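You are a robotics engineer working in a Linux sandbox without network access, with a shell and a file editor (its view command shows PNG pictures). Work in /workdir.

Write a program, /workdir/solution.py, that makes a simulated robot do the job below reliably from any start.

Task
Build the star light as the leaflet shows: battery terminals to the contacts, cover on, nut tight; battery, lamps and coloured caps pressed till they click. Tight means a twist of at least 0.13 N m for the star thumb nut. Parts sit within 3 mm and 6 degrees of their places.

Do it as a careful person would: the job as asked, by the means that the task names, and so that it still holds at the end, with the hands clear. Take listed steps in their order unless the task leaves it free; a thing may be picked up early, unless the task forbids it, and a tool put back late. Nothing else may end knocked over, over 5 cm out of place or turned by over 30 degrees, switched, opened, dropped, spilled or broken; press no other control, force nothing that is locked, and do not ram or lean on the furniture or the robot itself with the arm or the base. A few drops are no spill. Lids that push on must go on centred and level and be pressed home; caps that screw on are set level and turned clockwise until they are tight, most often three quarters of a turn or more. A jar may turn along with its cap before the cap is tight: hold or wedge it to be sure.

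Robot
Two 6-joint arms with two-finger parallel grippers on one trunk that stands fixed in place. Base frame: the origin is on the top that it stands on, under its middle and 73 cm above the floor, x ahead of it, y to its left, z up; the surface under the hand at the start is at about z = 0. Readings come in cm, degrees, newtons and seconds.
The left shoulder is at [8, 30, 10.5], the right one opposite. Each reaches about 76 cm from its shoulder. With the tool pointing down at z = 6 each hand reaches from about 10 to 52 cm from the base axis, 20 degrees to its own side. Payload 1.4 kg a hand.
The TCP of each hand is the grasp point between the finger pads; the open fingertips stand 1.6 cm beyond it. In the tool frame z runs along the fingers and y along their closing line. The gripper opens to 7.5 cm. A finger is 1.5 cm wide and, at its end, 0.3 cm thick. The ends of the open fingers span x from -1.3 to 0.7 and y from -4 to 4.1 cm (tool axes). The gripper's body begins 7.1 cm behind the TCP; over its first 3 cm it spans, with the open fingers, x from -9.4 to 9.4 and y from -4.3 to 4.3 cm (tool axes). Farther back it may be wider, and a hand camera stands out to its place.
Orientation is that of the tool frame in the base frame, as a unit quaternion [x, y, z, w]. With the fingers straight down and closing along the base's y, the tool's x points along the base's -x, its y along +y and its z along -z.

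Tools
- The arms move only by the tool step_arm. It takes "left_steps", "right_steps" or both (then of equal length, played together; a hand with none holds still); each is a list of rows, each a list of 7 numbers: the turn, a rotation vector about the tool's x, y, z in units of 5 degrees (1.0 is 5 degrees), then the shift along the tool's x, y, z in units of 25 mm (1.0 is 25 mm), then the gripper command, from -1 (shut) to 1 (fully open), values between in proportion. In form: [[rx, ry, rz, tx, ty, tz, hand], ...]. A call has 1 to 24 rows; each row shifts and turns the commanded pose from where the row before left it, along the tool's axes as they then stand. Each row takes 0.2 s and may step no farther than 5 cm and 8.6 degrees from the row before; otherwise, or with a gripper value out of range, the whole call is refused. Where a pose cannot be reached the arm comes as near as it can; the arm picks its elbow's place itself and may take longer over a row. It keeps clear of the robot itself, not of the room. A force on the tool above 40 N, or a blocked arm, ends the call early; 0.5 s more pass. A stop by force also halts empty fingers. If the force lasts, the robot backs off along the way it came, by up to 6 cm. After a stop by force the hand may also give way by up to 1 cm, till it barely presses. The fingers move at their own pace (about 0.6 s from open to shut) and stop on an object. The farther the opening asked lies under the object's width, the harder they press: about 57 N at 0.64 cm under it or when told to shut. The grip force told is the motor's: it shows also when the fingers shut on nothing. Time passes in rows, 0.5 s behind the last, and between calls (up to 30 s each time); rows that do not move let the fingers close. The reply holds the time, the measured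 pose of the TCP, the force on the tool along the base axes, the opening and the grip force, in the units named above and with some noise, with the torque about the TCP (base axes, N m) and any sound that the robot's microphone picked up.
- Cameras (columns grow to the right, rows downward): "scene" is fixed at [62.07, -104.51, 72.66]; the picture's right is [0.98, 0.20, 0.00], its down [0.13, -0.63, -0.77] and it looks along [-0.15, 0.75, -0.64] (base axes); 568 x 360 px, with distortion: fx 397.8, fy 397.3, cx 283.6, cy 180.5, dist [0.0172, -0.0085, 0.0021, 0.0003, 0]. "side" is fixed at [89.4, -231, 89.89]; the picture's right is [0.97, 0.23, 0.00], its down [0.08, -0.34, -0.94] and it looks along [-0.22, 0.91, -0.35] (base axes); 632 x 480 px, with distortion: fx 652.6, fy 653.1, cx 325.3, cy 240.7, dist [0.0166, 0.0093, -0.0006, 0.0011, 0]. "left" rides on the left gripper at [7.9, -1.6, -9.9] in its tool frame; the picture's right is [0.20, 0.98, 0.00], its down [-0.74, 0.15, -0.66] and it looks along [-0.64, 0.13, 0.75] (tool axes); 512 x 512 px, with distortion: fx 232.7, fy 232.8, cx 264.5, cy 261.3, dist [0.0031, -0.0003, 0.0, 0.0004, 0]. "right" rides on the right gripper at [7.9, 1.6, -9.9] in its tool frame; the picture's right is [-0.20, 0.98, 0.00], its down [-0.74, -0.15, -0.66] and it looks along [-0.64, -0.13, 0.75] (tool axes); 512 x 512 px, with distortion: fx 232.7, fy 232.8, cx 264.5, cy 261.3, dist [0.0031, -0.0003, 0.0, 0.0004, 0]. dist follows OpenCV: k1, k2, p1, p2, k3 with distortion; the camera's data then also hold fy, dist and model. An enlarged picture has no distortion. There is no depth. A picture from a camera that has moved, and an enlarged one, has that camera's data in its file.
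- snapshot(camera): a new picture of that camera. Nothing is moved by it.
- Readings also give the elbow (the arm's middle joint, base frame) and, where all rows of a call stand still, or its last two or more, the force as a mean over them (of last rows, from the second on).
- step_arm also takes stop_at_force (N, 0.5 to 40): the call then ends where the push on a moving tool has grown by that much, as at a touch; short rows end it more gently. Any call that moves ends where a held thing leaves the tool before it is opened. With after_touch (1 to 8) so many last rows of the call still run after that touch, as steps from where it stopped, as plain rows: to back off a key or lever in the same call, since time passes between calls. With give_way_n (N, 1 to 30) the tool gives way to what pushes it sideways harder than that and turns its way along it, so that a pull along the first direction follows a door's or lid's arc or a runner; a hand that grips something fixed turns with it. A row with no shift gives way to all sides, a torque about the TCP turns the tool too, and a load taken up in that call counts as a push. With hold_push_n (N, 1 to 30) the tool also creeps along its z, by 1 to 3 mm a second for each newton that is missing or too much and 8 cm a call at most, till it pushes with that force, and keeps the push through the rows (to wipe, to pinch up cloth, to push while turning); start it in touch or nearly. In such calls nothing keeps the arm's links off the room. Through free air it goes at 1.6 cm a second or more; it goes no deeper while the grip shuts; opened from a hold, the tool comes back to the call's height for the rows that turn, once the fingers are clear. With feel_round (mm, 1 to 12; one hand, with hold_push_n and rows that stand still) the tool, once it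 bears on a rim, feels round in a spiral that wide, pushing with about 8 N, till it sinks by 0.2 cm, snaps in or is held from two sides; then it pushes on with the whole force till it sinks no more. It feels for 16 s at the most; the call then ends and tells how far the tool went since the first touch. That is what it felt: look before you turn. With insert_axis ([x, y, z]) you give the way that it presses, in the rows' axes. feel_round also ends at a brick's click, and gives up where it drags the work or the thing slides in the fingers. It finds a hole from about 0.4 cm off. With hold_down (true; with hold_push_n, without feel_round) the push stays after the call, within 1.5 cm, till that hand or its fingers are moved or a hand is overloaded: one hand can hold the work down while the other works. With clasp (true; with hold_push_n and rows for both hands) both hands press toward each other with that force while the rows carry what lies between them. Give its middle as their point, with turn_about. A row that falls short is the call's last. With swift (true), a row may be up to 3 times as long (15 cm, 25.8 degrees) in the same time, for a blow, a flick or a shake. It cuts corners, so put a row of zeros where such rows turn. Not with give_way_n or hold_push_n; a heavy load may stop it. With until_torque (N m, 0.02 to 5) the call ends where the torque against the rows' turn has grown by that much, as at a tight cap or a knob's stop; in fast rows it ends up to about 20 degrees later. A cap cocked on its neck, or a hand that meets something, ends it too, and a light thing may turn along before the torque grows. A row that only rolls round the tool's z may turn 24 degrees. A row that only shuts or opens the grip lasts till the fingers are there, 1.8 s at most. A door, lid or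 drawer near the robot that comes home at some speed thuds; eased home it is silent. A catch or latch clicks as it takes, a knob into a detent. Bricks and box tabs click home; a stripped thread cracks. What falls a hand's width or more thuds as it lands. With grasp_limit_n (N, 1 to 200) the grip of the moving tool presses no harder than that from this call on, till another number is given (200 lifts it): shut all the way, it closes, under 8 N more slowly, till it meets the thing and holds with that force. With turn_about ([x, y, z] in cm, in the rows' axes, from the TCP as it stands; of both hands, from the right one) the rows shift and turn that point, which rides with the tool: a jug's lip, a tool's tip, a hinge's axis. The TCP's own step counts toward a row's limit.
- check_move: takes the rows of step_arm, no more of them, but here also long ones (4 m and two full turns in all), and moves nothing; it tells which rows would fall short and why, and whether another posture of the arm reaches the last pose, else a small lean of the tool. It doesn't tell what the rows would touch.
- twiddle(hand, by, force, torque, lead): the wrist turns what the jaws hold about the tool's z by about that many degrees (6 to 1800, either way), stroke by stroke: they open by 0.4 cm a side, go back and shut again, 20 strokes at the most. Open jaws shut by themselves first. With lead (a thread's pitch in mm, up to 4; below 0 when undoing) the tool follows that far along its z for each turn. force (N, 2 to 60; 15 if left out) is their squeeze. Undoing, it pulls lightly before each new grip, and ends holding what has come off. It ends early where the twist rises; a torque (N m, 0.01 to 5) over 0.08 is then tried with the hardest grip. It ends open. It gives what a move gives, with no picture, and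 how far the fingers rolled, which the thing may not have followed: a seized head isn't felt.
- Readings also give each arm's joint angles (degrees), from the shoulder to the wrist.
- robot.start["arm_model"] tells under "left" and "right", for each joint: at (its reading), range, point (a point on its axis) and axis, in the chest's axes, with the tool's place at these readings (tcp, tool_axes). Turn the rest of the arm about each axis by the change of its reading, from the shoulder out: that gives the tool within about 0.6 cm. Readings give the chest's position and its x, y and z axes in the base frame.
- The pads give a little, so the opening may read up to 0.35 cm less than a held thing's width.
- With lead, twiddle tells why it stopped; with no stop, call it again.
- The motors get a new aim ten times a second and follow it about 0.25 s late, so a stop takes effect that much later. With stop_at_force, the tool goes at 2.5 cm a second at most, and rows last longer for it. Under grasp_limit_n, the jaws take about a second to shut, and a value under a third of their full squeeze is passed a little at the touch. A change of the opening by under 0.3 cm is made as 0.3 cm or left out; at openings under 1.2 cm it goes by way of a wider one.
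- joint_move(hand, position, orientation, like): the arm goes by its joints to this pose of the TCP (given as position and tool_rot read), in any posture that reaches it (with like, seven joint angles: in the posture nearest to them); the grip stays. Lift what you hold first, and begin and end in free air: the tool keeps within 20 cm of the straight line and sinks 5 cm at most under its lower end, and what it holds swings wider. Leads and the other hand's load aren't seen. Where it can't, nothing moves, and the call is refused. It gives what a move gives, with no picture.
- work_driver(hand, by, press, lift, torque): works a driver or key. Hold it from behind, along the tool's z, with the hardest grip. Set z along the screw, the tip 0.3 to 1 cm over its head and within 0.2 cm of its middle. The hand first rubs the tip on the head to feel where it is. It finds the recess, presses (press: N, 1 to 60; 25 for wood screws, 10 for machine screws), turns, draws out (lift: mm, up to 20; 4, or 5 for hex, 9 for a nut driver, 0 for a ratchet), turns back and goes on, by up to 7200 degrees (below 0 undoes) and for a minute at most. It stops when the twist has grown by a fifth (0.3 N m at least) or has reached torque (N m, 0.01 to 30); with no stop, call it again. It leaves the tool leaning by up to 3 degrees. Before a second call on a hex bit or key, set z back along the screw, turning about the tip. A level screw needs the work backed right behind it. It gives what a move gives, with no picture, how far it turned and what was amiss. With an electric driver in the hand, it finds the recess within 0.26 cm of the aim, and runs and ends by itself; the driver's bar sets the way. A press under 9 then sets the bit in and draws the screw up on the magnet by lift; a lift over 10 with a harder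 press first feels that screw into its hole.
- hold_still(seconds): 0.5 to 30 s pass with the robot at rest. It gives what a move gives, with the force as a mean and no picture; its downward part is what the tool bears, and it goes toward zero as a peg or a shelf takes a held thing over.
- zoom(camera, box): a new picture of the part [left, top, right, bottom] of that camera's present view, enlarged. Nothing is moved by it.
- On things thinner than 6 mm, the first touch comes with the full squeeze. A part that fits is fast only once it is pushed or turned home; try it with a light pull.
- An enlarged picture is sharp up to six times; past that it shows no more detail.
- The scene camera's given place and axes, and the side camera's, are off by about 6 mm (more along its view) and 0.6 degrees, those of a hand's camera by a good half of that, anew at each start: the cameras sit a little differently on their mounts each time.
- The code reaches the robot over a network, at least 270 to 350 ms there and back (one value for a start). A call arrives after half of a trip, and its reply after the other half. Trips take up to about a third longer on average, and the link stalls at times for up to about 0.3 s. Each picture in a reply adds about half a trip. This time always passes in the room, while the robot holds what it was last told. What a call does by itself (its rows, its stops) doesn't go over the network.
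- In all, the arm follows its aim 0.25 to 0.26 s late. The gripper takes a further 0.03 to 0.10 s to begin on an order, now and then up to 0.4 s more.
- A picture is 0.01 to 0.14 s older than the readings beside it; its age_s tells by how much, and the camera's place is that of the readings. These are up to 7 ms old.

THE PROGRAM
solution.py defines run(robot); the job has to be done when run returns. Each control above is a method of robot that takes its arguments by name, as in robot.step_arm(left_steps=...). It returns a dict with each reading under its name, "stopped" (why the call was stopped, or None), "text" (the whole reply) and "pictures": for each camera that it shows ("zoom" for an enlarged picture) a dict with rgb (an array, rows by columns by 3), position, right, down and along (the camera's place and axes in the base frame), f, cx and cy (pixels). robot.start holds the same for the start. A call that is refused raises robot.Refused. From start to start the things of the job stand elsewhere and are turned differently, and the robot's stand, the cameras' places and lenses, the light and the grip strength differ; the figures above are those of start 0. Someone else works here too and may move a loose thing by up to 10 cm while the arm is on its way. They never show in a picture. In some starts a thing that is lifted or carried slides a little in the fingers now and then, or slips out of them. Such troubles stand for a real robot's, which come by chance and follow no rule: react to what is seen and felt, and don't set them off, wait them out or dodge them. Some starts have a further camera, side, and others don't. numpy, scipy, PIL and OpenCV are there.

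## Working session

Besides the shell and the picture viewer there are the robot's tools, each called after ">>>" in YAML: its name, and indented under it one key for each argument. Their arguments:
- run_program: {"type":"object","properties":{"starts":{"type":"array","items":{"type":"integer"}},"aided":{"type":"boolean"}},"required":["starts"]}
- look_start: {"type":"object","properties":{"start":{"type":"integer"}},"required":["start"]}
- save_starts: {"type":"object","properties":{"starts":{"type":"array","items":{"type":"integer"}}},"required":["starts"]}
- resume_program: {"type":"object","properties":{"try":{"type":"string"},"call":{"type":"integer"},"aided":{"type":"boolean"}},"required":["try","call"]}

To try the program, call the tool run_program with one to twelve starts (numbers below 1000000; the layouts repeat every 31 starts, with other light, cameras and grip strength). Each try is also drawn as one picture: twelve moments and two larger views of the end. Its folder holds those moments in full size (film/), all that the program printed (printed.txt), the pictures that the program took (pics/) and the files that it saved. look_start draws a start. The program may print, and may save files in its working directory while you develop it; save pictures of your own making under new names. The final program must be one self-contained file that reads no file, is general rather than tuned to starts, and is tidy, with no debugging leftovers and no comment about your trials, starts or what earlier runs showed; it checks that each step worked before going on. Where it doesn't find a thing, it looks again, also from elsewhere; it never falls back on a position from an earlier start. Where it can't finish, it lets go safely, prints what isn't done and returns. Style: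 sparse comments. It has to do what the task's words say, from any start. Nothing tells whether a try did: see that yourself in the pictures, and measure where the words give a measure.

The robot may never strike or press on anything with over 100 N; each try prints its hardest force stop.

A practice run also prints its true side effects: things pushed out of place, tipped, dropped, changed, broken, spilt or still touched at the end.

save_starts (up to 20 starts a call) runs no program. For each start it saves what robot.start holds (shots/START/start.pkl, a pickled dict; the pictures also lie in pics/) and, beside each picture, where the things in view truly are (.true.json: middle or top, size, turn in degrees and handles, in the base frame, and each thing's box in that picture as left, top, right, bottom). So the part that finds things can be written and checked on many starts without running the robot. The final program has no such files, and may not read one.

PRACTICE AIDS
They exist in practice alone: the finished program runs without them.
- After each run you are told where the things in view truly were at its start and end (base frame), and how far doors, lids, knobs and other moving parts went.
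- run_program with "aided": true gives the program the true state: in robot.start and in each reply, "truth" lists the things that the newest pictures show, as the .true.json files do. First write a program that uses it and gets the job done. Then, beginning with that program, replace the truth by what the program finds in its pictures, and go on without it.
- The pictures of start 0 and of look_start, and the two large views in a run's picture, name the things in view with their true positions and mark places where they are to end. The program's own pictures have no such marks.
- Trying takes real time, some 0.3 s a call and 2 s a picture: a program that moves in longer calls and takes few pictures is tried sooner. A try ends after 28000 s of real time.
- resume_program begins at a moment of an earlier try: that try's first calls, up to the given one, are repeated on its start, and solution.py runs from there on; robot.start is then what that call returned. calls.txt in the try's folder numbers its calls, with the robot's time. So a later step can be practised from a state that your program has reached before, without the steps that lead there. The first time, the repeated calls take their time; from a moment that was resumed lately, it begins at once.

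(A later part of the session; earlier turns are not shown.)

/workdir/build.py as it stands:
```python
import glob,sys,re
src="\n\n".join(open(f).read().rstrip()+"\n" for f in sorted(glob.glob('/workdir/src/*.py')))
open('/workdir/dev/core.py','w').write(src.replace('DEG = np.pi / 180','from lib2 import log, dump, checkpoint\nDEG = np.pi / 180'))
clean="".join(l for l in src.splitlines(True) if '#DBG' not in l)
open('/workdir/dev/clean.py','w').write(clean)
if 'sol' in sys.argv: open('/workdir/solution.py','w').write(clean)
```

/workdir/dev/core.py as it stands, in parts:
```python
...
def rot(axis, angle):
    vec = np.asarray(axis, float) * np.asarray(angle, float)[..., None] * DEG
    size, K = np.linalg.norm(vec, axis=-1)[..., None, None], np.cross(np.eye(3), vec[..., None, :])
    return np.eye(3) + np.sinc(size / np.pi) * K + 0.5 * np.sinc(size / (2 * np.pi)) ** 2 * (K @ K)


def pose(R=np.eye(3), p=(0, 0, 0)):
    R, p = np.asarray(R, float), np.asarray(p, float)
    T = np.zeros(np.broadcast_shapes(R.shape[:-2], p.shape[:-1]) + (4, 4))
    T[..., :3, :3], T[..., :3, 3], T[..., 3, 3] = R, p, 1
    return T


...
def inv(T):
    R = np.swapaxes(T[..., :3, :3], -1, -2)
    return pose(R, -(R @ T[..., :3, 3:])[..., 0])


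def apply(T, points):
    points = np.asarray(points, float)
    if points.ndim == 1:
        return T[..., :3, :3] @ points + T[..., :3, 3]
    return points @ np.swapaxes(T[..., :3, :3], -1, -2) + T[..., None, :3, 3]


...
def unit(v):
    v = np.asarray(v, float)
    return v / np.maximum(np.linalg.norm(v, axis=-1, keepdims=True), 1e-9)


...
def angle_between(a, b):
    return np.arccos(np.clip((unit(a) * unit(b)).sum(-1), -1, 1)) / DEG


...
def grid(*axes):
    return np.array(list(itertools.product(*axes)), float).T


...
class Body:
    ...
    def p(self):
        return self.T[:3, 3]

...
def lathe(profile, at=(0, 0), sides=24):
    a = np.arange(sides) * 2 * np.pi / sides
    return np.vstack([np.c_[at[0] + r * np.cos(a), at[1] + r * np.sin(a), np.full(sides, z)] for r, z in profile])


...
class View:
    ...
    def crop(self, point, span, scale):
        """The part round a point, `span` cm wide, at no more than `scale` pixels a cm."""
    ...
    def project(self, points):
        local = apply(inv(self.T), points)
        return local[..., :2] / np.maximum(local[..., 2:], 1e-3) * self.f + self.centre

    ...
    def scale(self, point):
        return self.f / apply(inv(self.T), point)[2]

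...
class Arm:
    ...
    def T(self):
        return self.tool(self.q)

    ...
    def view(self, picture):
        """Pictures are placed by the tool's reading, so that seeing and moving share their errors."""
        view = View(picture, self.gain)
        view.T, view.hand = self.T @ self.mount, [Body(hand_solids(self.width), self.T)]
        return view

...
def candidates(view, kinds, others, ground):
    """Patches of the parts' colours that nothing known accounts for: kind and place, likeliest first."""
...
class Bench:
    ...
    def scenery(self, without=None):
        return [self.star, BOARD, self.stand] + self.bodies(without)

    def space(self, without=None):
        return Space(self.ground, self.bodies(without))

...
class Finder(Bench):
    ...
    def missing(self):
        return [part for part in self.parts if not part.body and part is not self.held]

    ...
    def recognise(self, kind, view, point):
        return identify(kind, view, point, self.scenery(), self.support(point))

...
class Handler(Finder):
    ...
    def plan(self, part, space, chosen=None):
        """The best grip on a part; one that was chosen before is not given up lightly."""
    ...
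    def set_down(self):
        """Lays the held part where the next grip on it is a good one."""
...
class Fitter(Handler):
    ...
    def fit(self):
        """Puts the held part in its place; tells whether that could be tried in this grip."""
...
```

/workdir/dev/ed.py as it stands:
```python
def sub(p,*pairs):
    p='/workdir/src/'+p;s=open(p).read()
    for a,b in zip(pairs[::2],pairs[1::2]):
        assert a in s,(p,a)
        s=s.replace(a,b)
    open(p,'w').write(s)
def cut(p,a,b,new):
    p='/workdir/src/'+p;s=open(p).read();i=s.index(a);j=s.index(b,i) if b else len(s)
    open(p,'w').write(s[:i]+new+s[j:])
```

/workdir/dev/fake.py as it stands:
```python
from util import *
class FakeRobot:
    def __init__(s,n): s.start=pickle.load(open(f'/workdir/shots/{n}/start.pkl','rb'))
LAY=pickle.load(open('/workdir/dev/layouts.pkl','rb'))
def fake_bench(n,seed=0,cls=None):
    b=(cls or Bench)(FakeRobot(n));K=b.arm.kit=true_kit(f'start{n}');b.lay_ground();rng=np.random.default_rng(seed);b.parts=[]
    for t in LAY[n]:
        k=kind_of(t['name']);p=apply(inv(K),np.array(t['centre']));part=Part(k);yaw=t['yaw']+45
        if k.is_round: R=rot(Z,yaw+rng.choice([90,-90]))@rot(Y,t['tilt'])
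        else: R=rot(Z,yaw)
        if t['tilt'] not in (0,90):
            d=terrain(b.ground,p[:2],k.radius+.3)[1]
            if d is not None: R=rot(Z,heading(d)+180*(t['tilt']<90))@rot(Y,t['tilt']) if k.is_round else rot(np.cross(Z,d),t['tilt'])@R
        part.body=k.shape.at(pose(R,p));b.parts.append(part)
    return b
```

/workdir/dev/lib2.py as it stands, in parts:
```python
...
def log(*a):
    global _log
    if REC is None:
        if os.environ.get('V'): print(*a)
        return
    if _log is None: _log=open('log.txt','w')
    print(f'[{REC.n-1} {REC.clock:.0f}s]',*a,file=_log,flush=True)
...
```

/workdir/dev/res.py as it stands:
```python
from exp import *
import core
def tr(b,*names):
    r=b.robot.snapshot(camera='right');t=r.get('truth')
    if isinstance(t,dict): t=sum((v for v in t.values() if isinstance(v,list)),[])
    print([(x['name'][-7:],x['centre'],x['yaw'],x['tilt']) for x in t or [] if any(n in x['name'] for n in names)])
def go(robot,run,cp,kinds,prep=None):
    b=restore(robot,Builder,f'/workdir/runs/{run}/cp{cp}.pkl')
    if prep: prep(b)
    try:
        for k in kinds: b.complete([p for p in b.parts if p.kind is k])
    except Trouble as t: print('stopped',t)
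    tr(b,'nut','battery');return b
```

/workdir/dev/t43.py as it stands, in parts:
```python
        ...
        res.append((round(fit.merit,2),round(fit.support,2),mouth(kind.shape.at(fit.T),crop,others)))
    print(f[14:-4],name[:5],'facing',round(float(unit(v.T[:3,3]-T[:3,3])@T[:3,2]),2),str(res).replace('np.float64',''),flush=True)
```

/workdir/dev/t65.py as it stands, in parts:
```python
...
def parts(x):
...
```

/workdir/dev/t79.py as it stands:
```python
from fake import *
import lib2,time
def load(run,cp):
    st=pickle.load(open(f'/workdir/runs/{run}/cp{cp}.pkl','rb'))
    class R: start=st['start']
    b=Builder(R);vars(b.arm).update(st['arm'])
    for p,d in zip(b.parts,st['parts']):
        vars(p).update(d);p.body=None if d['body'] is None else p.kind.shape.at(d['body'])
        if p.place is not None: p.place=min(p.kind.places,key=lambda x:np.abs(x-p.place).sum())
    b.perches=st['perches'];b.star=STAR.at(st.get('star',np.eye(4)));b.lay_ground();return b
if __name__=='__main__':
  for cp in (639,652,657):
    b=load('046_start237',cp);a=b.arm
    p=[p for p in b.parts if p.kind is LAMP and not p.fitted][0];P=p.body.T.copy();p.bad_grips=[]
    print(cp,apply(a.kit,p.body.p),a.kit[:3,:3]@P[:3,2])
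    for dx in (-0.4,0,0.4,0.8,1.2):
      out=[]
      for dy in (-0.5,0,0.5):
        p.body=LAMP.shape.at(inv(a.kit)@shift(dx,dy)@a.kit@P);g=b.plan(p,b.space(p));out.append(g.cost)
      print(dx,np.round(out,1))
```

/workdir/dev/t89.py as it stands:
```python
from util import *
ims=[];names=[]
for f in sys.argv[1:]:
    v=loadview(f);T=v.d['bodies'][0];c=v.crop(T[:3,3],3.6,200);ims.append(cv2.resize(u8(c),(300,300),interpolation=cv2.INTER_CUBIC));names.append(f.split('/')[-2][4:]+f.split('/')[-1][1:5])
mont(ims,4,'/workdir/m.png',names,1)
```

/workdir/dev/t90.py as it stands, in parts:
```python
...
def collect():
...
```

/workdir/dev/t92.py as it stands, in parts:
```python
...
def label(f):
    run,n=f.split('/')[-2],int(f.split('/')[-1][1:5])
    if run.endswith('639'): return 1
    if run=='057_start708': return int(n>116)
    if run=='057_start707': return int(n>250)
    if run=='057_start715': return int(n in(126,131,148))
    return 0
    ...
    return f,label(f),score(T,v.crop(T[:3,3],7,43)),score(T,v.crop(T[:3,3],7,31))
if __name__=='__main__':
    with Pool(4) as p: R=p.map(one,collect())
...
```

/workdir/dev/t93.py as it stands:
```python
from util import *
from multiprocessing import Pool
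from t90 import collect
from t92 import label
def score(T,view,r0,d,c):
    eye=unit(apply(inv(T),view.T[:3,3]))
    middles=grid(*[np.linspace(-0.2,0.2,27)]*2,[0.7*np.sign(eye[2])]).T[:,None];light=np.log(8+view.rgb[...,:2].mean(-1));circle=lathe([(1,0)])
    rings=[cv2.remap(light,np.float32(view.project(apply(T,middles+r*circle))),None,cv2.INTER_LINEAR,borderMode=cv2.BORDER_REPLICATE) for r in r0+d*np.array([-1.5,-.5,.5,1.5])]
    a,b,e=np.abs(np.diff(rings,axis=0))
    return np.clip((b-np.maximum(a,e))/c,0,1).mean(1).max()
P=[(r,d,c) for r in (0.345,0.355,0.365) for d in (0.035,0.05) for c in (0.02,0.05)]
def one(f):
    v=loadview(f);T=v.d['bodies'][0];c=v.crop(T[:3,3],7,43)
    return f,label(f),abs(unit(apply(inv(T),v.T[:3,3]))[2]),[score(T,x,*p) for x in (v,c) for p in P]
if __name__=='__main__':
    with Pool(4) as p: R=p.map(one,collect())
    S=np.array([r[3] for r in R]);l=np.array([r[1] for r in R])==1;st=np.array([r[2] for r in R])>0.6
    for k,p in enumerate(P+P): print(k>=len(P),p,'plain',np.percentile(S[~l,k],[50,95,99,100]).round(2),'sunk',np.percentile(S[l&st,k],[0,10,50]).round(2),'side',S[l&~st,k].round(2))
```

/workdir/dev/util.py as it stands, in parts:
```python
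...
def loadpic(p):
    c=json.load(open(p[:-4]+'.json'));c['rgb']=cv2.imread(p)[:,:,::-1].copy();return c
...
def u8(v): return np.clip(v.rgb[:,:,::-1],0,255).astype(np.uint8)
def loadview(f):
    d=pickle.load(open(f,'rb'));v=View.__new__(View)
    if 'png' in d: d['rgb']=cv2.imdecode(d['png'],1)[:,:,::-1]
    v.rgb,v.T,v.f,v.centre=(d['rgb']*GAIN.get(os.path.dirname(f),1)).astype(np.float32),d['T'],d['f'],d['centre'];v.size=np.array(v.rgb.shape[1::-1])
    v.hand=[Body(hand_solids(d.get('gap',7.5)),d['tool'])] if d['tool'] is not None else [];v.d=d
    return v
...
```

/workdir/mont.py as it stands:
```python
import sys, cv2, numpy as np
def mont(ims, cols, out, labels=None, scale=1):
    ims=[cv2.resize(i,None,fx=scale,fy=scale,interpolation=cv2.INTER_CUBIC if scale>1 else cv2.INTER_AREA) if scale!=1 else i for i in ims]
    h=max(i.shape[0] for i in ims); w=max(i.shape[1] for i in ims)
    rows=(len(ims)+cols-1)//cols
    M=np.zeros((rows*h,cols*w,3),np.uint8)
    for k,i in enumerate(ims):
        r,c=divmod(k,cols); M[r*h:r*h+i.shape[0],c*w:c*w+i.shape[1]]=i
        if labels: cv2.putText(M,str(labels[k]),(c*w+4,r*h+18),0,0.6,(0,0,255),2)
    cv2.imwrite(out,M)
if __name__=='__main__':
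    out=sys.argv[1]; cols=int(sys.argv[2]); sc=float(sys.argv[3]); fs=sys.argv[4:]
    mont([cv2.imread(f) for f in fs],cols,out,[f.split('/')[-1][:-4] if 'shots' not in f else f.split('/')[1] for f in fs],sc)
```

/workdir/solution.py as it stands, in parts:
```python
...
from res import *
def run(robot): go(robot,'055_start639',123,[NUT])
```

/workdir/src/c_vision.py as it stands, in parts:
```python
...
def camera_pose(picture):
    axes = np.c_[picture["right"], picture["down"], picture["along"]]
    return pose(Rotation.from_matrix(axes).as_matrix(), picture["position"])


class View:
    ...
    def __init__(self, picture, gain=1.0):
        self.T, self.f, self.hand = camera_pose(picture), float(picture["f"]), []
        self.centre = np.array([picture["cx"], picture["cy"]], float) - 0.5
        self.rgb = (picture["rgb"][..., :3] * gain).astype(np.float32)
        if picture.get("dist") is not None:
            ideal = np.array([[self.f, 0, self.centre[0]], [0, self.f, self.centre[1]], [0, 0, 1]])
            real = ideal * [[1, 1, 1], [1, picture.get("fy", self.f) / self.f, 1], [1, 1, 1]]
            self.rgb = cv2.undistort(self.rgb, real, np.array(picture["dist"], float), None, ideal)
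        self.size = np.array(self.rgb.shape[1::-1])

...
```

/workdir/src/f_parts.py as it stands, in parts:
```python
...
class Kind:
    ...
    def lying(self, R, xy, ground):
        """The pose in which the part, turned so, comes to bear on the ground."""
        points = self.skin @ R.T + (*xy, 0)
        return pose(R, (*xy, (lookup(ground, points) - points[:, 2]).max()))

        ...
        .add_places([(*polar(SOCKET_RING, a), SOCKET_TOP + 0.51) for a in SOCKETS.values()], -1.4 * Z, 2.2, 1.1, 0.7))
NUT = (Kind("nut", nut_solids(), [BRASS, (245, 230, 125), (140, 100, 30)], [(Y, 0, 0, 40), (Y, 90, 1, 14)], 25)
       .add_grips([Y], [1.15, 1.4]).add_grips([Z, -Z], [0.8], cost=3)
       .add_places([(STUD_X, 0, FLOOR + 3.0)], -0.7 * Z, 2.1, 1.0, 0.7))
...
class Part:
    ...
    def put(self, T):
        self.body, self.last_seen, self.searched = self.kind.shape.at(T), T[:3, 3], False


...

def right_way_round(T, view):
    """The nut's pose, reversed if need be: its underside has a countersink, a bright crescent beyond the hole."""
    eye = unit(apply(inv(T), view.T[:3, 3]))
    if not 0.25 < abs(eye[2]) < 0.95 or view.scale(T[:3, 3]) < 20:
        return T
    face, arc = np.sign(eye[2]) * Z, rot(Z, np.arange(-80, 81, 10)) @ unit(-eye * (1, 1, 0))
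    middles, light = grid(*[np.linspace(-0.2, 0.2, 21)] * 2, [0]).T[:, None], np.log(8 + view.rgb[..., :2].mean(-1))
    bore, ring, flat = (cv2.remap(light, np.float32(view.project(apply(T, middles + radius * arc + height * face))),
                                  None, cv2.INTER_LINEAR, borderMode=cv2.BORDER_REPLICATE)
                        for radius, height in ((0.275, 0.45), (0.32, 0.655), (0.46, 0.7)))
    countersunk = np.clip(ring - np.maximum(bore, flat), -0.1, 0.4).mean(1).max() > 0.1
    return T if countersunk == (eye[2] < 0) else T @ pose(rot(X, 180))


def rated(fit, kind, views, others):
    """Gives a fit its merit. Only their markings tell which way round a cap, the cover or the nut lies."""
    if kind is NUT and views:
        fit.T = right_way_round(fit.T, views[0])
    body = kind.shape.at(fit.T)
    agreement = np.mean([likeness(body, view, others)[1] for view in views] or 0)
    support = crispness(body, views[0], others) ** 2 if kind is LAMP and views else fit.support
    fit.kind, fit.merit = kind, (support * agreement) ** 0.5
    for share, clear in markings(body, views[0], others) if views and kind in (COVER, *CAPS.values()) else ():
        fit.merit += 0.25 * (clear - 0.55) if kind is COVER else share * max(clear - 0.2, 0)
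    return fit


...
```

```bash
cd /workdir/dev && sed -i 's/^P=.*/P=[(r,d,c) for r in (0.35,0.36) for d in (0.045,0.06) for c in (0.05,0.08,0.12)]/; s/c=v.crop(T\[:3,3\],7,43)/c=v.crop(T[:3,3],7,43);w=v.crop(T[:3,3],7,35)/; s/for x in (v,c)/for x in (w,c)/' t93.py && python3 t93.py
```

```text
False (0.35, 0.045, 0.05) plain [0.32 0.38 0.4  0.46] sunk [0.58 0.62 0.68] side [0.52 0.73 0.62 0.63 0.61]
False (0.35, 0.045, 0.08) plain [0.3  0.34 0.36 0.42] sunk [0.55 0.58 0.67] side [0.46 0.65 0.53 0.51 0.55]
False (0.35, 0.045, 0.12) plain [0.3  0.32 0.33 0.42] sunk [0.5  0.54 0.62] side [0.38 0.51 0.43 0.43 0.45]
False (0.35, 0.06, 0.05) plain [0.36 0.43 0.47 0.54] sunk [0.59 0.63 0.71] side [0.59 0.78 0.71 0.72 0.8 ]
False (0.35, 0.06, 0.08) plain [0.34 0.38 0.42 0.48] sunk [0.56 0.62 0.68] side [0.53 0.72 0.68 0.66 0.71]
False (0.35, 0.06, 0.12) plain [0.33 0.36 0.39 0.46] sunk [0.54 0.58 0.65] side [0.5  0.65 0.62 0.58 0.66]
False (0.36, 0.045, 0.05) plain [0.31 0.36 0.39 0.43] sunk [0.56 0.6  0.71] side [0.55 0.59 0.61 0.66 0.62]
False (0.36, 0.045, 0.08) plain [0.29 0.33 0.34 0.38] sunk [0.54 0.58 0.67] side [0.49 0.51 0.54 0.57 0.58]
False (0.36, 0.045, 0.12) plain [0.27 0.3  0.31 0.38] sunk [0.49 0.57 0.63] side [0.41 0.44 0.46 0.47 0.49]
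False (0.36, 0.06, 0.05) plain [0.34 0.41 0.46 0.52] sunk [0.57 0.58 0.66] side [0.56 0.74 0.7  0.74 0.76]
False (0.36, 0.06, 0.08) plain [0.32 0.37 0.41 0.46] sunk [0.54 0.57 0.64] side [0.51 0.69 0.65 0.67 0.71]
False (0.36, 0.06, 0.12) plain [0.3  0.34 0.36 0.46] sunk [0.5  0.52 0.6 ] side [0.48 0.6  0.59 0.6  0.67]
True (0.35, 0.045, 0.05) plain [0.32 0.4  0.43 0.45] sunk [0.58 0.64 0.71] side [0.58 0.77 0.66 0.72 0.74]
True (0.35, 0.045, 0.08) plain [0.31 0.36 0.39 0.43] sunk [0.57 0.6  0.67] side [0.52 0.69 0.57 0.63 0.65]
True (0.35, 0.045, 0.12) plain [0.3  0.32 0.34 0.42] sunk [0.52 0.58 0.65] side [0.43 0.58 0.49 0.52 0.54]
True (0.35, 0.06, 0.05) plain [0.36 0.45 0.47 0.52] sunk [0.62 0.66 0.71] side [0.61 0.8  0.73 0.73 0.81]
True (0.35, 0.06, 0.08) plain [0.34 0.39 0.43 0.47] sunk [0.58 0.64 0.68] side [0.55 0.78 0.7  0.7  0.78]
True (0.35, 0.06, 0.12) plain [0.34 0.37 0.4  0.47] sunk [0.55 0.6  0.66] side [0.52 0.71 0.66 0.66 0.73]
True (0.36, 0.045, 0.05) plain [0.31 0.38 0.42 0.45] sunk [0.55 0.62 0.73] side [0.55 0.65 0.63 0.74 0.68]
True (0.36, 0.045, 0.08) plain [0.3  0.33 0.36 0.41] sunk [0.53 0.61 0.7 ] side [0.49 0.56 0.56 0.68 0.63]
True (0.36, 0.045, 0.12) plain [0.28 0.31 0.32 0.4 ] sunk [0.49 0.59 0.65] side [0.43 0.5  0.49 0.59 0.56]
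True (0.36, 0.06, 0.05) plain [0.34 0.43 0.47 0.51] sunk [0.58 0.58 0.65] side [0.59 0.83 0.69 0.74 0.79]
True (0.36, 0.06, 0.08) plain [0.32 0.37 0.41 0.47] sunk [0.55 0.57 0.63] side [0.55 0.78 0.65 0.7  0.77]
True (0.36, 0.06, 0.12) plain [0.31 0.34 0.37 0.47] sunk [0.51 0.54 0.6 ] side [0.52 0.69 0.59 0.66 0.75]
```

```bash
cd /workdir && python3 - <<'E'
import sys; sys.path.insert(0,'/workdir/dev')
from ed import *
cut('f_parts.py','def right_way_round','def rated','''def right_way_round(T, view):
    """The nut's pose, reversed if need be: only on its underside a countersink's edge runs round the hole."""
    facing = unit(view.T[:3, 3] - T[:3, 3]) @ T[:3, 2]
    if abs(facing) < 0.3 or view.scale(T[:3, 3]) < 30:
        return T
    middles = grid(*[np.linspace(-0.2, 0.2, 27)] * 2, [0.7 * np.sign(facing)]).T[:, None]
    light = np.log(8 + view.rgb[..., :2].mean(-1))
    circles = [np.float32(view.project(apply(T, middles + lathe([(r, 0)])))) for r in np.linspace(0.29, 0.42, 4)]
    inside, edge, outside = np.abs(np.diff([cv2.remap(light, c, None, cv2.INTER_LINEAR) for c in circles], axis=0))
    countersunk = np.clip((edge - np.maximum(inside, outside)) / 0.07, 0, 1).mean(1).max() > 0.47
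    return T if countersunk == (facing < 0) else T @ pose(rot(X, 180))


''')
sub('f_parts.py','(Y, 90, 1, 14)','(Y, 90, 0, 14)')
E
python3 build.py; cat > dev/t94.py <<'E'
from t79 import *
from t90 import collect
from t92 import label
from multiprocessing import Pool
def one(f):
    v=loadview(f);T=v.d['bodies'][0];r=[]
    for s in (43,36):
        R=right_way_round(T,v.crop(T[:3,3],7,s));r.append(int((v.T[:3,3]-T[:3,3])@R[:3,2]<0))
    return f,label(f),r
class Stop(Exception): pass
def chain(xy):
    b=load('055_start639',123);a=b.arm;p=b.parts[2];p.times_laid=0;out=[]
    p.put(NUT.lying(rot(X,180),xy,b.ground))
    for _ in range(4):
        g=b.plan(p,b.space(p));out.append(f'cost {g.cost:.0f} tilt {angle_between(g.T[:3,2],-Z):.0f}' if g.T is not None else 'none')
        if g.direct or not np.isfinite(g.cost): break
        p.in_hand=inv(g.T)@p.body.T;b.held=p;a.reply=dict(a.reply,right_grip_width=g.width-.1);got=[]
        b.travel=b.lower=a.aim=lambda *x,**k:None;b.let_go=lambda o:None
        b.set_down();b.held=None;out.append(f'-> {p.body.p[:2].round(0)} z {p.body.T[2,2]:.1f}')
    return xy,out
if __name__=='__main__':
  with Pool(4) as p:
    R=p.map(one,collect());print(len(R),[r for r in R if r[2]!=[r[1]]*2])
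    for r in p.map(chain,[(-22,-10),(-26,8),(20,5),(-4.5,-4.2),(0,-20),(30,-5),(-36,-8),(0,4.5)]): print(*r)
E
cd dev; python3 t94.py
```

```text
297 []
(-22, -10) ['cost 27 tilt 45', '-> [-19.  -5.] z 0.0', 'cost 17 tilt 30', '-> [-22. -10.] z 1.0', 'cost 1 tilt 0']
(-26, 8) ['cost 27 tilt 45', '-> [-19.  -5.] z 0.0', 'cost 17 tilt 30', '-> [-22. -10.] z 1.0', 'cost 1 tilt 0']
(20, 5) ['cost inf tilt 0']
(-4.5, -4.2) ['cost 27 tilt 45', '-> [-19.  -5.] z 0.0', 'cost 17 tilt 30', '-> [-22. -10.] z 1.0', 'cost 1 tilt 0']
(0, -20) ['cost 27 tilt 45', '-> [-19.  -5.] z 0.0', 'cost 17 tilt 30', '-> [-22. -10.] z 1.0', 'cost 1 tilt 0']
(30, -5) ['cost inf tilt 0']
(-36, -8) ['cost 27 tilt 30', '-> [-22. -10.] z -0.9', 'cost 23 tilt 47', '-> [-22. -10.] z 0.0', 'cost 19 tilt 40', '-> [-22. -10.] z 1.0', 'cost 1 tilt 0']
(0, 4.5) ['cost 28 tilt 30', '-> [-22. -10.] z -0.9', 'cost 23 tilt 47', '-> [-22. -10.] z 0.0', 'cost 19 tilt 40', '-> [-22. -10.] z 1.0', 'cost 1 tilt 0']
```

>>> resume_program:
  try: "055_start639"
  call: 123
  aided: true

```text
start 639: the program ran to its end; ended at 764 s after 238 calls; force stops 0; side effects: none; picture: runs/060_start639/film.png
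truly, at the start (base frame, cm): star battery cover middle [27.4, -0.3, 2.1], turned 95.0 degrees; block battery middle [15.9, -6.7, 1.8], turned 80.0 degrees; star thumb nut middle [10.2, -0.5, 1.1], turned 45.0 degrees; push-in lamp middle [25.7, 8.5, 1.7], turned -23.0 degrees; red lamp cap middle [60.7, -43.0, 2.8], turned 28.0 degrees; push-in lamp middle [34.6, 11.9, 1.7], turned -49.0 degrees; green lamp cap middle [60.1, -28.7, 2.8], turned -79.0 degrees; push-in lamp middle [12.6, -17.5, 0.8], turned -151.0 degrees; yellow lamp cap middle [56.6, -52.1, 2.8], turned -64.0 degrees; push-in lamp middle [16.4, 3.2, 1.7], turned -142.0 degrees; blue lamp cap middle [74.4, -36.9, 2.3], turned 3.0 degrees; push-in lamp middle [19.5, 7.9, 1.1], turned 127.0 degrees; pink lamp cap middle [50.7, -39.9, 2.8], turned 61.0 degrees; kraft party bag middle [45.8, 22.6, 5.9]; star light case middle [43.6, -17.2, 3.3], turned -45.0 degrees; star light kit board middle [43.3, -17.5, 1.1], turned -45.0 degrees
truly, at the end (base frame, cm): star battery cover middle [42.5, -18.2, 3.6], turned -44.0 degrees; star thumb nut middle [44.6, -20.2, 5.5], turned -2.0 degrees; push-in lamp middle [25.7, 8.5, 1.7], turned -23.0 degrees; red lamp cap middle [60.7, -43.0, 2.8], turned 28.0 degrees; push-in lamp middle [34.6, 11.9, 1.7], turned -49.0 degrees; green lamp cap middle [60.1, -28.7, 2.8], turned -79.0 degrees; push-in lamp middle [12.6, -17.5, 0.8], turned -151.0 degrees; yellow lamp cap middle [56.6, -52.1, 2.8], turned -64.0 degrees; push-in lamp middle [16.4, 3.2, 1.7], turned -142.0 degrees; blue lamp cap middle [74.4, -36.9, 2.3], turned 3.0 degrees; push-in lamp middle [19.5, 8.1, 1.0], turned 100.0 degrees; pink lamp cap middle [50.7, -39.9, 2.8], turned 61.0 degrees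; star light case middle [43.7, -17.2, 3.3], turned -45.0 degrees; star light kit board middle [43.3, -17.5, 1.1], turned -45.0 degrees; favour box middle [10.5, 58.1, 3.3], turned 50.0 degrees; favour jar lid middle [57.6, 8.1, 8.1], turned 135.0 degrees
Setback: the nut has moved.
[('y cover', [42.5, -18.2, 3.6], -44.0, 0), ('umb nut', [44.6, -20.2, 5.5], -2.0, 0)]
```

```bash
cd /workdir && grep -v "lower\|CHECKP\|fingers\| dip \|at grip\|confirm lamp\|regrip\|sight" runs/060_start639/log.txt | sed 's/np.float64//g; s/  */ /g' | cut -c1-190 | head -44; cat > solution.py <<'E'
import sys; sys.path.insert(0,'/workdir/dev')
from res import *
def run(robot): go(robot,'057_start711',250,[NUT])
E
```

```text
[123 265s] CHOOSE nut [1.11]
[129 269s] confirm nut 0.77 0.77 [ -0.36 -0.02 0. -179.99 0.01 0.2 ] [-22.34 -9.89 1.61] [-0. -0. -1.]
[129 269s] plan nut 33.5 open 3.96 width 2.36 False tool z [-0.62 0.36 -0.7 ] y [-0.5 -0.87 0. ] [ 0.62 0.09 0.16 0. -45.3 0.07]
[133 284s] confirm nut 0.56 0.56 [-0.07 0. 0.08 -0.12 0.01 -0.25] [-22.43 -9.87 1.53] [-0.01 0. -1. ]
[133 284s] plan nut 29.7 open 3.96 width 2.36 False tool z [-0.62 0.35 -0.7 ] y [-0.49 -0.87 0. ] [-0.05 0.01 0.04 -0.58 0.13 -0.27]
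[138 297s] closed 2.34 2.36 20.4 [-0.1 0.06 -0.14]
[139 299s] set down nut 20.1 [-25. -3. 2.08] [-1. 0. 0.] [-0.48 0.17 -0.86] [ 0.96 0.17 -0.24]
[144 317s] CHOOSE nut [20.17]
[150 327s] confirm nut 0.73 0.73 [ 0.02 0.54 -0.36 179.94 0.09 0.01] [-24.84 -3.63 2.06] [-1. -0. -0.]
[150 327s] plan nut 22.1 open 3.96 width 2.36 False tool z [-0.24 0.09 -0.97] y [-0.34 -0.94 -0. ] [ 0.67 0.57 0.08 0.01 -14.95 0.07]
[159 346s] closed 2.18 2.36 23.2 [-0. 0.05 -0.25]
[160 347s] set down nut 7.2 [-25. -3. 1.61] [0. 0. 1.] [-0.53 0.18 -0.83] [-0.64 -0. 0.77]
[166 362s] CHOOSE nut [0.96]
[170 367s] cand nut [-23.65 -3.65 1.59] nut 0.5 0
[171 367s] confirm nut 0.59 0.6 [ -0.56 0.03 -0. -179.94 0.19 0.39] [-24.48 -3.22 1.61] [-0. -0. -1.]
[171 367s] plan nut 39.3 open 3.96 width 2.36 False tool z [-0.46 0.17 -0.87] y [ 0.34 0.94 -0. ] [ -0.81 -1.01 -0.07 -12.82 27.62 49.02]
[175 375s] confirm nut 0.09 0.09 [-0.12 0.18 0. 0.09 -0.14 0.04] [-24.27 -3.1 1.6 ] [-0.01 -0. -1. ]
[176 375s] cand lamp [-24.24 -3.1 1.67] lamp 0.1 2
[176 375s] TROUBLE the nut has moved
[181 387s] survey [ 26.38 -3.24 105.14 71.89 68.47 79.27] ['nut']
[184 392s] survey [ 48.92 -8.17 104.7 68.69 88.51 42.91] ['nut']
[187 392s] cand nut [-24.32 -3.07 1.59] nut 0.77 1
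[187 392s] CHOOSE nut [35.94]
[191 405s] confirm nut 0.7 0.63 [-0.14 -0.17 0.07 0.02 -0.04 0.03] [-24.48 -3.12 1.52] [ 0. -0. -1.]
[191 405s] plan nut 35.7 open 3.96 width 2.36 False tool z [ 0.48 0.52 -0.71] y [-0.74 0.68 0. ] [-0.02 0.23 0.02 0.1 0.12 0.11]
[196 415s] closed 2.29 2.36 22.8 [ 0.07 0.07 -0.01]
[197 417s] set down nut 19.4 [-25. -3. 2.08] [-1. 0. 0.] [-0.47 0.18 -0.86] [-0.62 0.74 -0.24]
[202 432s] CHOOSE nut [26.17]
[208 441s] confirm nut 0.72 0.59 [ 0.02 -0.48 -0.3 -180. 0.02 -0.09] [-24.55 -2.65 2.06] [-1. 0. -0.]
[208 441s] plan nut 25.6 open 3.96 width 2.36 False tool z [ 0. -0. -1.] y [-0.34 -0.94 -0. ] [ 0.31 -0.52 0.04 -0. 0.01 0.04]
[213 455s] closed 2.16 2.36 22.8 [ 0.08 0.08 -0.08]
[214 457s] set down nut 7.2 [-25. -3. 1.61] [0. 0. 1.] [-0.72 0.26 -0.65] [-0.64 -0. 0.77]
[219 468s] CHOOSE nut [1.25]
[223 473s] confirm nut 0.22 0.81 [ -0.53 -0.13 -0. 0.06 0.37 -157.65] [-24.46 -3.06 1.61] [-0. -0. 1.]
[223 473s] plan nut 1.4 open 3.96 width 2.36 True tool z [-0. -0.01 -1. ] y [-0.29 -0.96 0.01] [ 0.53 -0.14 -0. -0.43 0.1 -2.97]
[229 484s] closed 2.18 2.36 22.3 [-0.06 0.15 -0. ]
[230 486s] bring nut [1.08 4.2 ] [ 0. -0. -1.]
[234 491s] in hand nut 0.33 0.54 [-0.03 0.02 0.02 0.12 0.04 -0.08] at [0.07 0.02 1.15]
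[234 491s] or 0.33 0.54 [-0.03 0.03 0.05 -0.14 -0.88 -2.14]
[242 501s] sink 0.5 [ 0.15 -0.06 0.63] 0.64 [-1.8 -0.2 0.4]
[243 502s] STOP step_arm stopped in row 1 (right hand): the force on the tool changed by as much as was asked; the commanded pose now lies on the row's line, as far along as the tool got
[243 502s] dipped [ 0.1 -0.05 0.55] 0.56 [-1.5 -0.6 0.5]
[244 504s] sunk [ 0.14 -0.07 0.51] 0.57 [-1.8 -0.4 2.1]
[247 513s] stroke [-0.02 0.03 -0.08] [-0.11 -0.15 0.06] 2.18 94.99333026992171
```

>>> resume_program:
  try: "057_start711"
  call: 250
  aided: true

```text
start 711: the program ran to its end; ended at 1347 s after 401 calls; force stops 0; side effects: none; picture: runs/061_start711/film.png
truly, at the start (base frame, cm): star battery cover middle [31.0, -0.6, 2.1], turned -116.0 degrees; block battery middle [21.6, 2.2, 1.8], turned -13.0 degrees; star thumb nut middle [15.8, -5.9, 1.6], turned -131.0 degrees; push-in lamp middle [26.9, 9.1, 1.7], turned -61.0 degrees; red lamp cap middle [57.2, -47.5, 2.8], turned -29.0 degrees; push-in lamp middle [40.9, 5.4, 1.7], turned -42.0 degrees; green lamp cap middle [72.7, -27.8, 2.8], turned -50.0 degrees; push-in lamp middle [7.9, -3.6, 1.0], turned 180.0 degrees; yellow lamp cap middle [61.1, -38.9, 2.8], turned 24.0 degrees; push-in lamp middle [24.1, 6.7, 1.7], turned 15.0 degrees; blue lamp cap middle [62.8, -28.7, 2.8], turned -4.0 degrees; push-in lamp middle [15.0, 0.6, 1.7], turned -156.0 degrees; pink lamp cap middle [76.4, -43.4, 1.9], turned 68.0 degrees; star light case middle [43.6, -17.2, 3.3], turned -45.0 degrees; star light kit board middle [43.3, -17.5, 1.1], turned -45.0 degrees; kraft party bag middle [46.3, 19.4, 5.9]
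truly, at the end (base frame, cm): star battery cover middle [42.5, -18.2, 3.7], turned -45.0 degrees; block battery middle [41.9, -17.7, 3.4], turned -45.0 degrees; star thumb nut middle [42.9, -17.8, 5.5], turned -87.0 degrees; push-in lamp middle [26.9, 9.1, 1.7], turned -61.0 degrees; red lamp cap middle [57.2, -47.5, 2.8], turned -29.0 degrees; push-in lamp middle [40.9, 5.4, 1.7], turned -42.0 degrees; green lamp cap middle [72.7, -27.8, 2.8], turned -50.0 degrees; push-in lamp middle [8.0, -3.5, 1.0], turned 167.0 degrees; yellow lamp cap middle [61.1, -38.9, 2.8], turned 24.0 degrees; push-in lamp middle [24.1, 6.7, 1.7], turned 15.0 degrees; blue lamp cap middle [62.8, -28.7, 2.8], turned -4.0 degrees; push-in lamp middle [15.0, 0.6, 1.7], turned -156.0 degrees; pink lamp cap middle [76.4, -43.4, 1.9], turned 68.0 degrees; kraft party bag middle [46.3, 19.4, 5.9]; favour jar lid middle [57.6, 8.1, 8.1], turned 135.0 degrees; favour jar middle [57.6, 8.1, 4.3], turned 135.0 degrees
truly, parts that move: car drawer slides from 0 (shut) to 375 (open) mm: 0 at the start, 0 to 0 on the way, 0 at the end
Setback: the nut was not found.
Setback: the nut was not found.
Setback: the nut was not found.
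Setback: the nut was not found.
Setback: the nut was not found.
Setback: the nut was not found.
Setback: the nut was not found.
Setback: the nut was not found.
stopped the nut was not found
[('y cover', [42.5, -18.2, 3.7], -45.0, 0), ('battery', [41.9, -17.7, 3.4], -45.0, 0), ('umb nut', [42.9, -17.8, 5.5], -87.0, 0)]
```

```bash
cd /workdir && R=runs/060_start639; python3 dev/t89.py $R/d0133_confirm.pkl $R/d0150_confirm.pkl $R/d0171_confirm.pkl $R/d0175_confirm.pkl $R/d0187_found.pkl $R/d0191_confirm.pkl $R/d0208_confirm.pkl $R/d0223_confirm.pkl; grep "cand\|survey" runs/061_start711/log.txt | head -8 | cut -c1-150; ls runs/061_start711/pics | head -8
```

```text
[253 636s] survey [-21.73  35.55  56.38  78.3   71.    90.25] ['nut']
[256 641s] survey [ -6.61   2.14 100.5   70.27  69.6   82.41] ['nut']
[259 646s] survey [  7.24   0.31 117.3   70.92  47.65  46.04] ['nut']
[263 656s] survey [-20.21  16.31  67.32  82.12  90.15 104.9 ] ['nut']
[266 661s] survey [24.04 30.72 72.68 81.01 54.78 71.64] ['nut']
[269 666s] survey [40.41 16.05 93.21 79.48 55.29 63.73] ['nut']
[272 672s] survey [ -0.7   24.8   77.94  48.05  88.45 102.49] ['nut']
[275 678s] survey [23.98 20.4  61.96 83.3  89.88 46.07] ['nut']
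292_zoom.json
292_zoom.png
295_right.json
295_right.png
298_right.json
298_right.png
302_right.json
302_right.png
```

View /workdir/m.png

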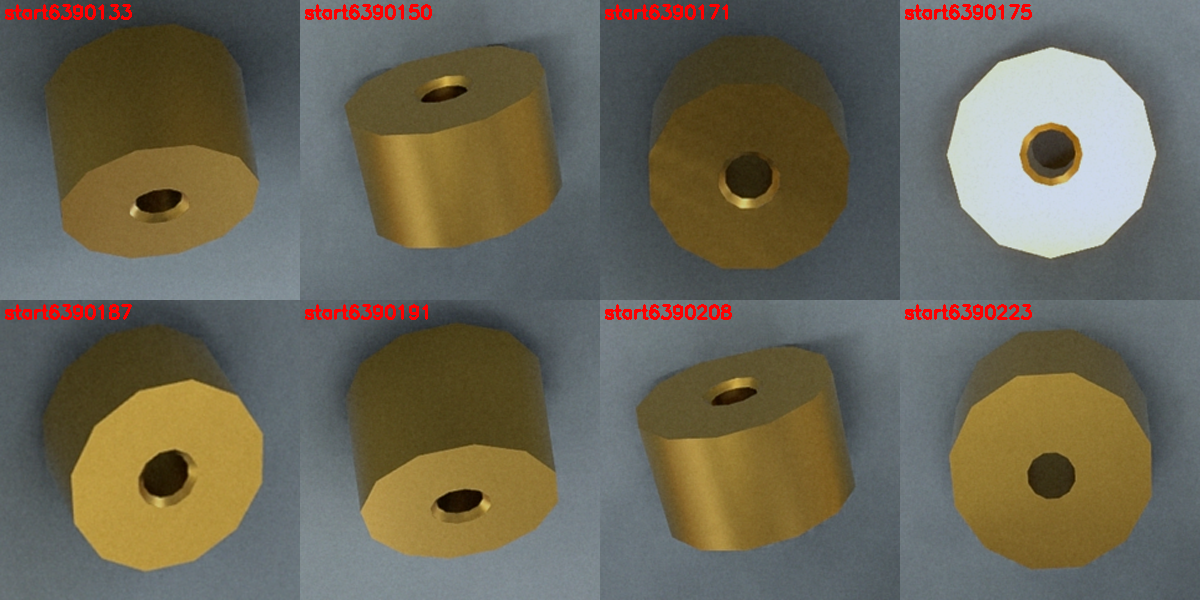

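```bash
cd /workdir && cat > dev/t95.py <<'E'
from util import *
from t93 import score
for n in ('0133_confirm','0150_confirm','0171_confirm','0175_confirm','0191_confirm','0208_confirm','0223_confirm'):
    v=loadview(f'/workdir/runs/060_start639/d{n}.pkl');T=v.d['bodies'][0];S=v.d['start']
    f=lambda T:(unit(v.T[:3,3]-T[:3,3])@T[:3,2]).round(2)
    print(n,'start',S[:3,2],f(S),'fit',T[:3,2],f(T),[score(T,v.crop(T[:3,3],7,s),.355,.0433,.07).round(2) for s in (31,36,43,66)])
E
cd dev; python3 t95.py
```

```text
0133_confirm start [-0.  0. -1.] -0.53 fit [-0.01  0.   -1.  ] -0.53 [np.float32(0.6), np.float32(0.69), np.float32(0.7), np.float32(0.75)]
0150_confirm start [-0.94  0.34  0.  ] -0.41 fit [ 0.94 -0.34 -0.  ] 0.39 [np.float32(0.43), np.float32(0.41), np.float32(0.47), np.float32(0.58)]
0171_confirm start [0. 0. 1.] 0.92 fit [ 0. -0. -1.] -0.91 [np.float32(0.58), np.float32(0.58), np.float32(0.6), np.float32(0.6)]
0175_confirm start [ 0.01 -0.   -1.  ] -1.0 fit [ 0.01 -0.01 -1.  ] -1.0 [np.float32(0.85), np.float32(0.94), np.float32(0.94), np.float32(0.99)]
0191_confirm start [ 0.  0. -1.] -0.53 fit [ 0.  0. -1.] -0.53 [np.float32(0.53), np.float32(0.56), np.float32(0.64), np.float32(0.74)]
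0208_confirm start [-0.94  0.34  0.  ] -0.41 fit [ 0.94 -0.34 -0.  ] 0.4 [np.float32(0.46), np.float32(0.51), np.float32(0.5), np.float32(0.67)]
0223_confirm start [0. 0. 1.] 0.91 fit [0. 0. 1.] 0.92 [np.float32(0.3), np.float32(0.31), np.float32(0.32), np.float32(0.31)]
```

```bash
cd /workdir && cat > dev/t96.py <<'E'
from util import *
from multiprocessing import Pool
from t90 import collect
import t92
def label(f):
    if '060_' in f: return int(int(f.split('/')[-1][1:5])<220)
    return t92.label(f)
def score(T,view,blur,c):
    facing=unit(view.T[:3,3]-T[:3,3])@T[:3,2]
    middles=grid(*[np.linspace(-0.2,0.2,27)]*2,[0.7*np.sign(facing)]).T[:,None]
    light=np.log(8+view.rgb[...,:2].mean(-1))
    if blur: light=cv2.GaussianBlur(light,(0,0),blur)
    circles=[np.float32(view.project(apply(T,middles+lathe([(r,0)])))) for r in np.linspace(0.29,0.42,4)]
    inside,edge,outside=np.abs(np.diff([cv2.remap(light,c,None,cv2.INTER_LINEAR) for c in circles],axis=0))
    return np.clip((edge-np.maximum(inside,outside))/c,0,1).mean(1).max()
P=[(b,c) for b in (0,0.6) for c in (0.05,0.07,0.1)]
def one(f):
    v=loadview(f);T=v.d['bodies'][0]
    return f,label(f),abs(unit(apply(inv(T),v.T[:3,3]))[2]),[score(T,v,*p) for p in P]
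if __name__=='__main__':
    with Pool(4) as p: R=p.map(one,collect())
    S=np.array([r[3] for r in R]);l=np.array([r[1] for r in R])==1;st=np.array([r[2] for r in R])>0.6
    for k,p in enumerate(P): print(p,'plain',np.percentile(S[~l,k],[50,95,99,100]).round(2),S[~l&~st,k].round(2),'sunk',np.percentile(S[l&st,k],[0,10,50]).round(2),'side',S[l&~st,k].round(2))
E
cd dev; python3 t96.py; cat > t97.py <<'E'
from t79 import *
import util
run=sys.argv[1];b=load(sys.argv[2],int(sys.argv[3]));calls={n:d for n,name,kw,d in util.load('/workdir/runs/'+run)}
ims=[]
for f in sorted(glob.glob(f'/workdir/runs/{run}/pics/*_right.png'))[:int(sys.argv[4])]:
    n=int(f.split('/')[-1].split('_')[0])
    if n-1 not in calls: continue
    b.arm.reply=calls[n-1];v=b.arm.view(loadpic(f))
    c=candidates(v,{p.kind for p in b.missing()},b.scenery(),b.ground)
    print(n,[(k.name,p.round(1),round(b.recognise(k,v,p).merit,2)) for k,p in c][:5],v.scale(4*Z).round(1),v.project(4*Z).round())
    ims.append(u8(v))
mont(ims[:6],3,'/workdir/m.png',['']*6,0.8)
E
python3 t97.py 061_start711 057_start711 250 8
```

```text
(0, 0.05) plain [0.33 0.42 0.47 0.5 ] [0.28 0.26 0.3 ] sunk [0.58 0.62 0.7 ] side [0.58 0.87 0.71 0.78 0.83 0.78 0.61 0.75 0.71]
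(0, 0.07) plain [0.31 0.38 0.42 0.47] [0.27 0.26 0.29] sunk [0.58 0.6  0.69] side [0.55 0.85 0.68 0.75 0.79 0.76 0.58 0.75 0.68]
(0, 0.1) plain [0.3  0.34 0.4  0.43] [0.26 0.25 0.28] sunk [0.57 0.59 0.68] side [0.5  0.81 0.62 0.7  0.74 0.73 0.56 0.72 0.65]
(0.6, 0.05) plain [0.32 0.39 0.44 0.48] [0.28 0.26 0.27] sunk [0.58 0.61 0.7 ] side [0.55 0.83 0.67 0.79 0.78 0.77 0.59 0.74 0.67]
(0.6, 0.07) plain [0.31 0.35 0.41 0.44] [0.27 0.25 0.26] sunk [0.56 0.59 0.69] side [0.51 0.82 0.61 0.73 0.73 0.74 0.56 0.72 0.62]
(0.6, 0.1) plain [0.3  0.32 0.36 0.42] [0.26 0.23 0.26] sunk [0.54 0.57 0.66] side [0.45 0.75 0.54 0.64 0.67 0.68 0.51 0.68 0.58]Traceback (most recent call last):
  File "/workdir/dev/t97.py", line 8, in <module>
    b.arm.reply=calls[n-1];v=b.arm.view(loadpic(f))
                             ~~~~~~~~~~^^^^^^^^^^^^
  File "/workdir/dev/core.py", line 854, in view
    view.T, view.hand = self.T @ self.mount, [Body(hand_solids(self.width), self.T)]
                        ^^^^^^
  File "/workdir/dev/core.py", line 721, in T
    return self.tool(self.q)
                     ^^^^^^
  File "/workdir/dev/core.py", line 717, in q
    return bent(inverse(self.base, self.told, stretch=True), self.flex)
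                                   ^^^^^^^^^
  File "/workdir/dev/core.py", line 709, in told
    return pose(Rotation.from_quat(self.reading("tool_rot")).as_matrix(), self.reading("position"))
                                   ~~~~~~~~~~~~^^^^^^^^^^^^
  File "/workdir/dev/core.py", line 705, in reading
    return np.array(self.reply[f"{self.side}_{name}"], float)
                    ~~~~~~~~~~^^^^^^^^^^^^^^^^^^^^^^^
KeyError: 'right_tool_rot'
```

```bash
cd /workdir && python3 - <<'E'
import sys; sys.path.insert(0,'/workdir/dev')
from ed import *
sub('f_parts.py','''    countersunk = np.clip((edge - np.maximum(inside, outside)) / 0.07, 0, 1).mean(1).max() > 0.47
    return T if countersunk == (facing < 0) else T @ pose(rot(X, 180))
''','''    share = np.clip((edge - np.maximum(inside, outside)) / 0.07, 0, 1).mean(1).max()
    return T @ pose(rot(X, 180)) if (share > 0.53 if facing > 0 else share < 0.42) else T
''','right_way_round(fit.T, views[0])','right_way_round(fit.T, views[0].whole)')
sub('c_vision.py','self.T, self.f, self.hand = camera_pose(picture), float(picture["f"]), []','self.T, self.f, self.hand, self.whole = camera_pose(picture), float(picture["f"]), [], self')
E
sed -i 's/v.d=d$/v.d=d;v.whole=v/' dev/util.py; python3 build.py; cd dev; sed -i 's/b.arm.reply=calls\[n-1\]/b.arm.reply=[calls[k] for k in calls if k<=n and "right_tool_rot" in calls[k]][-1]/' t97.py;  python3 t97.py 061_start711 057_start711 250 8
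```

```text
295 [('nut', array([11.1, 12.2,  1.6]), np.float64(0.23)), ('nut', array([18.4, 17.4,  1.6]), np.float64(0.67)), ('nut', array([1.5, 0.9, 5.5]), np.float64(0.45)), ('nut', array([10.5, 17.3,  1.6]), np.float64(0.34))] 11.4 [331. 176.]
298 [('nut', array([-16. , -10.6,   1.6]), np.float64(0.27))] 11.5 [332. 175.]
302 [('nut', array([-45.2,  34.4,   1.6]), np.float64(0.49))] 6.7 [178. 426.]
306 [('nut', array([24.2, -6.6,  1.6]), np.float64(0.37)), ('nut', array([-7.2, -4.5,  1.6]), np.float64(0.43)), ('nut', array([-9.4, -4. ,  1.6]), np.float64(0.29))] 10.0 [236. 138.]
309 [] 8.9 [270. 382.]
312 [] 12.8 [ 8. 68.]
315 [('nut', array([46.6,  3.8,  1.6]), np.float64(0.57)), ('nut', array([ 48.2, -27.9,   1.6]), np.float64(0.0)), ('nut', array([ 13.4, -38.9,   1.6]), np.float64(0.26)), ('nut', array([ 12.3, -14. ,   1.6]), np.float64(0.72)), ('nut', array([ 20.8, -34.8,   1.6]), np.float64(0.35))] 74.4 [-1372. -1858.]
318 [('nut', array([13. , 10.8,  1.6]), np.float64(0.27)), ('nut', array([28. ,  4. ,  1.6]), np.float64(0.37)), ('nut', array([28.2, -8.7,  1.6]), np.float64(0.44)), ('nut', array([45.4,  9.7,  1.6]), np.float64(0.37)), ('nut', array([22.7, 12.3,  1.6]), np.float64(0.2))] 26.1 [-495.  111.]
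```

```bash
cd /workdir && grep -n "^\[2[89][0-9]\|^\[30" runs/061_start711/log.txt | cut -c1-120; sed -n '290,303p' runs/061_start711/calls.txt | cut -c1-60; grep -c cand runs/061_start711/log.txt; grep cand runs/061_start711/log.txt | head -20 | cut -c1-100
```

```text
12:[282 691s] survey [ 10.36  37.55  66.58  34.81 113.95 -95.72] ['nut']
13:[285 696s] survey [  52.29  -17.21  101.02   81.59   88.82 -106.85] ['nut']
14:[288 701s] survey [ 83.01  20.49  78.1   71.4  108.68 -88.72] ['nut']
15:[291 708s] survey [ 19.51  45.48  49.05  59.95 111.51 -93.38] ['nut']
16:[294 712s] survey [  0.03  37.29  57.75  74.33 131.38 -74.47] ['nut']
17:[297 718s] survey [  25.62   16.27   81.12   68.27   90.28 -102.33] ['nut']
18:[298 718s] confirm lamp 0.62 0.61 [ 0.12  0.14 -0.04 -1.39 -0.38  0.04] [-34.49 -13.91   1.12] [-0.88 -0.11 -0.46]
19:[301 728s] survey [ 57.24 -15.44 114.46  77.07  67.91  42.33] ['nut']
20:[302 728s] confirm lamp 0.52 0.54 [-0.14  0.17  0.26  0.59  1.81  0.01] [-34.8  -14.06   1.2 ] [-0.86 -0.12 -0.49]
21:[302 728s] TROUBLE the nut was not found
22:[306 737s] survey [ 24.2   17.56  66.44  81.66  89.93 -13.71] ['nut']
23:[309 743s] survey [17.4  11.01 98.78 80.87 55.95 30.61] ['nut']
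290 707.6 s hold_still
291 707.9 s snapshot
292 711.0 s step_arm
293 712.4 s hold_still
294 712.7 s snapshot
295 716.4 s step_arm
296 717.7 s hold_still
297 718.0 s snapshot
298 718.5 s zoom
299 726.2 s step_arm
300 727.5 s hold_still
301 727.8 s snapshot
302 728.4 s zoom
303 733.2 s step_arm
0
```

```bash
cd /workdir/dev && sed -i 's/if k<=n and/if k<n and/' t97.py;  python3 t97.py 061_start711 057_start711 250 8
```

```text
295 [] 12.2 [546. 491.]
298 [('nut', array([-16. , -10.6,   1.6]), np.float64(0.27))] 11.5 [332. 175.]
302 [('nut', array([-45.2,  34.4,   1.6]), np.float64(0.49))] 6.7 [178. 426.]
306 [('nut', array([24.2, -6.6,  1.6]), np.float64(0.37)), ('nut', array([-7.2, -4.5,  1.6]), np.float64(0.43)), ('nut', array([-9.4, -4. ,  1.6]), np.float64(0.29))] 10.0 [236. 138.]
309 [] 8.9 [270. 382.]
312 [] 12.8 [ 8. 68.]
315 [('nut', array([46.6,  3.8,  1.6]), np.float64(0.57)), ('nut', array([ 48.2, -27.9,   1.6]), np.float64(0.0)), ('nut', array([ 13.4, -38.9,   1.6]), np.float64(0.26)), ('nut', array([ 12.3, -14. ,   1.6]), np.float64(0.72)), ('nut', array([ 20.8, -34.8,   1.6]), np.float64(0.35))] 74.4 [-1372. -1858.]
318 [('nut', array([13. , 10.8,  1.6]), np.float64(0.27)), ('nut', array([28. ,  4. ,  1.6]), np.float64(0.37)), ('nut', array([28.2, -8.7,  1.6]), np.float64(0.44)), ('nut', array([45.4,  9.7,  1.6]), np.float64(0.37)), ('nut', array([22.7, 12.3,  1.6]), np.float64(0.2))] 26.1 [-495.  111.]
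```

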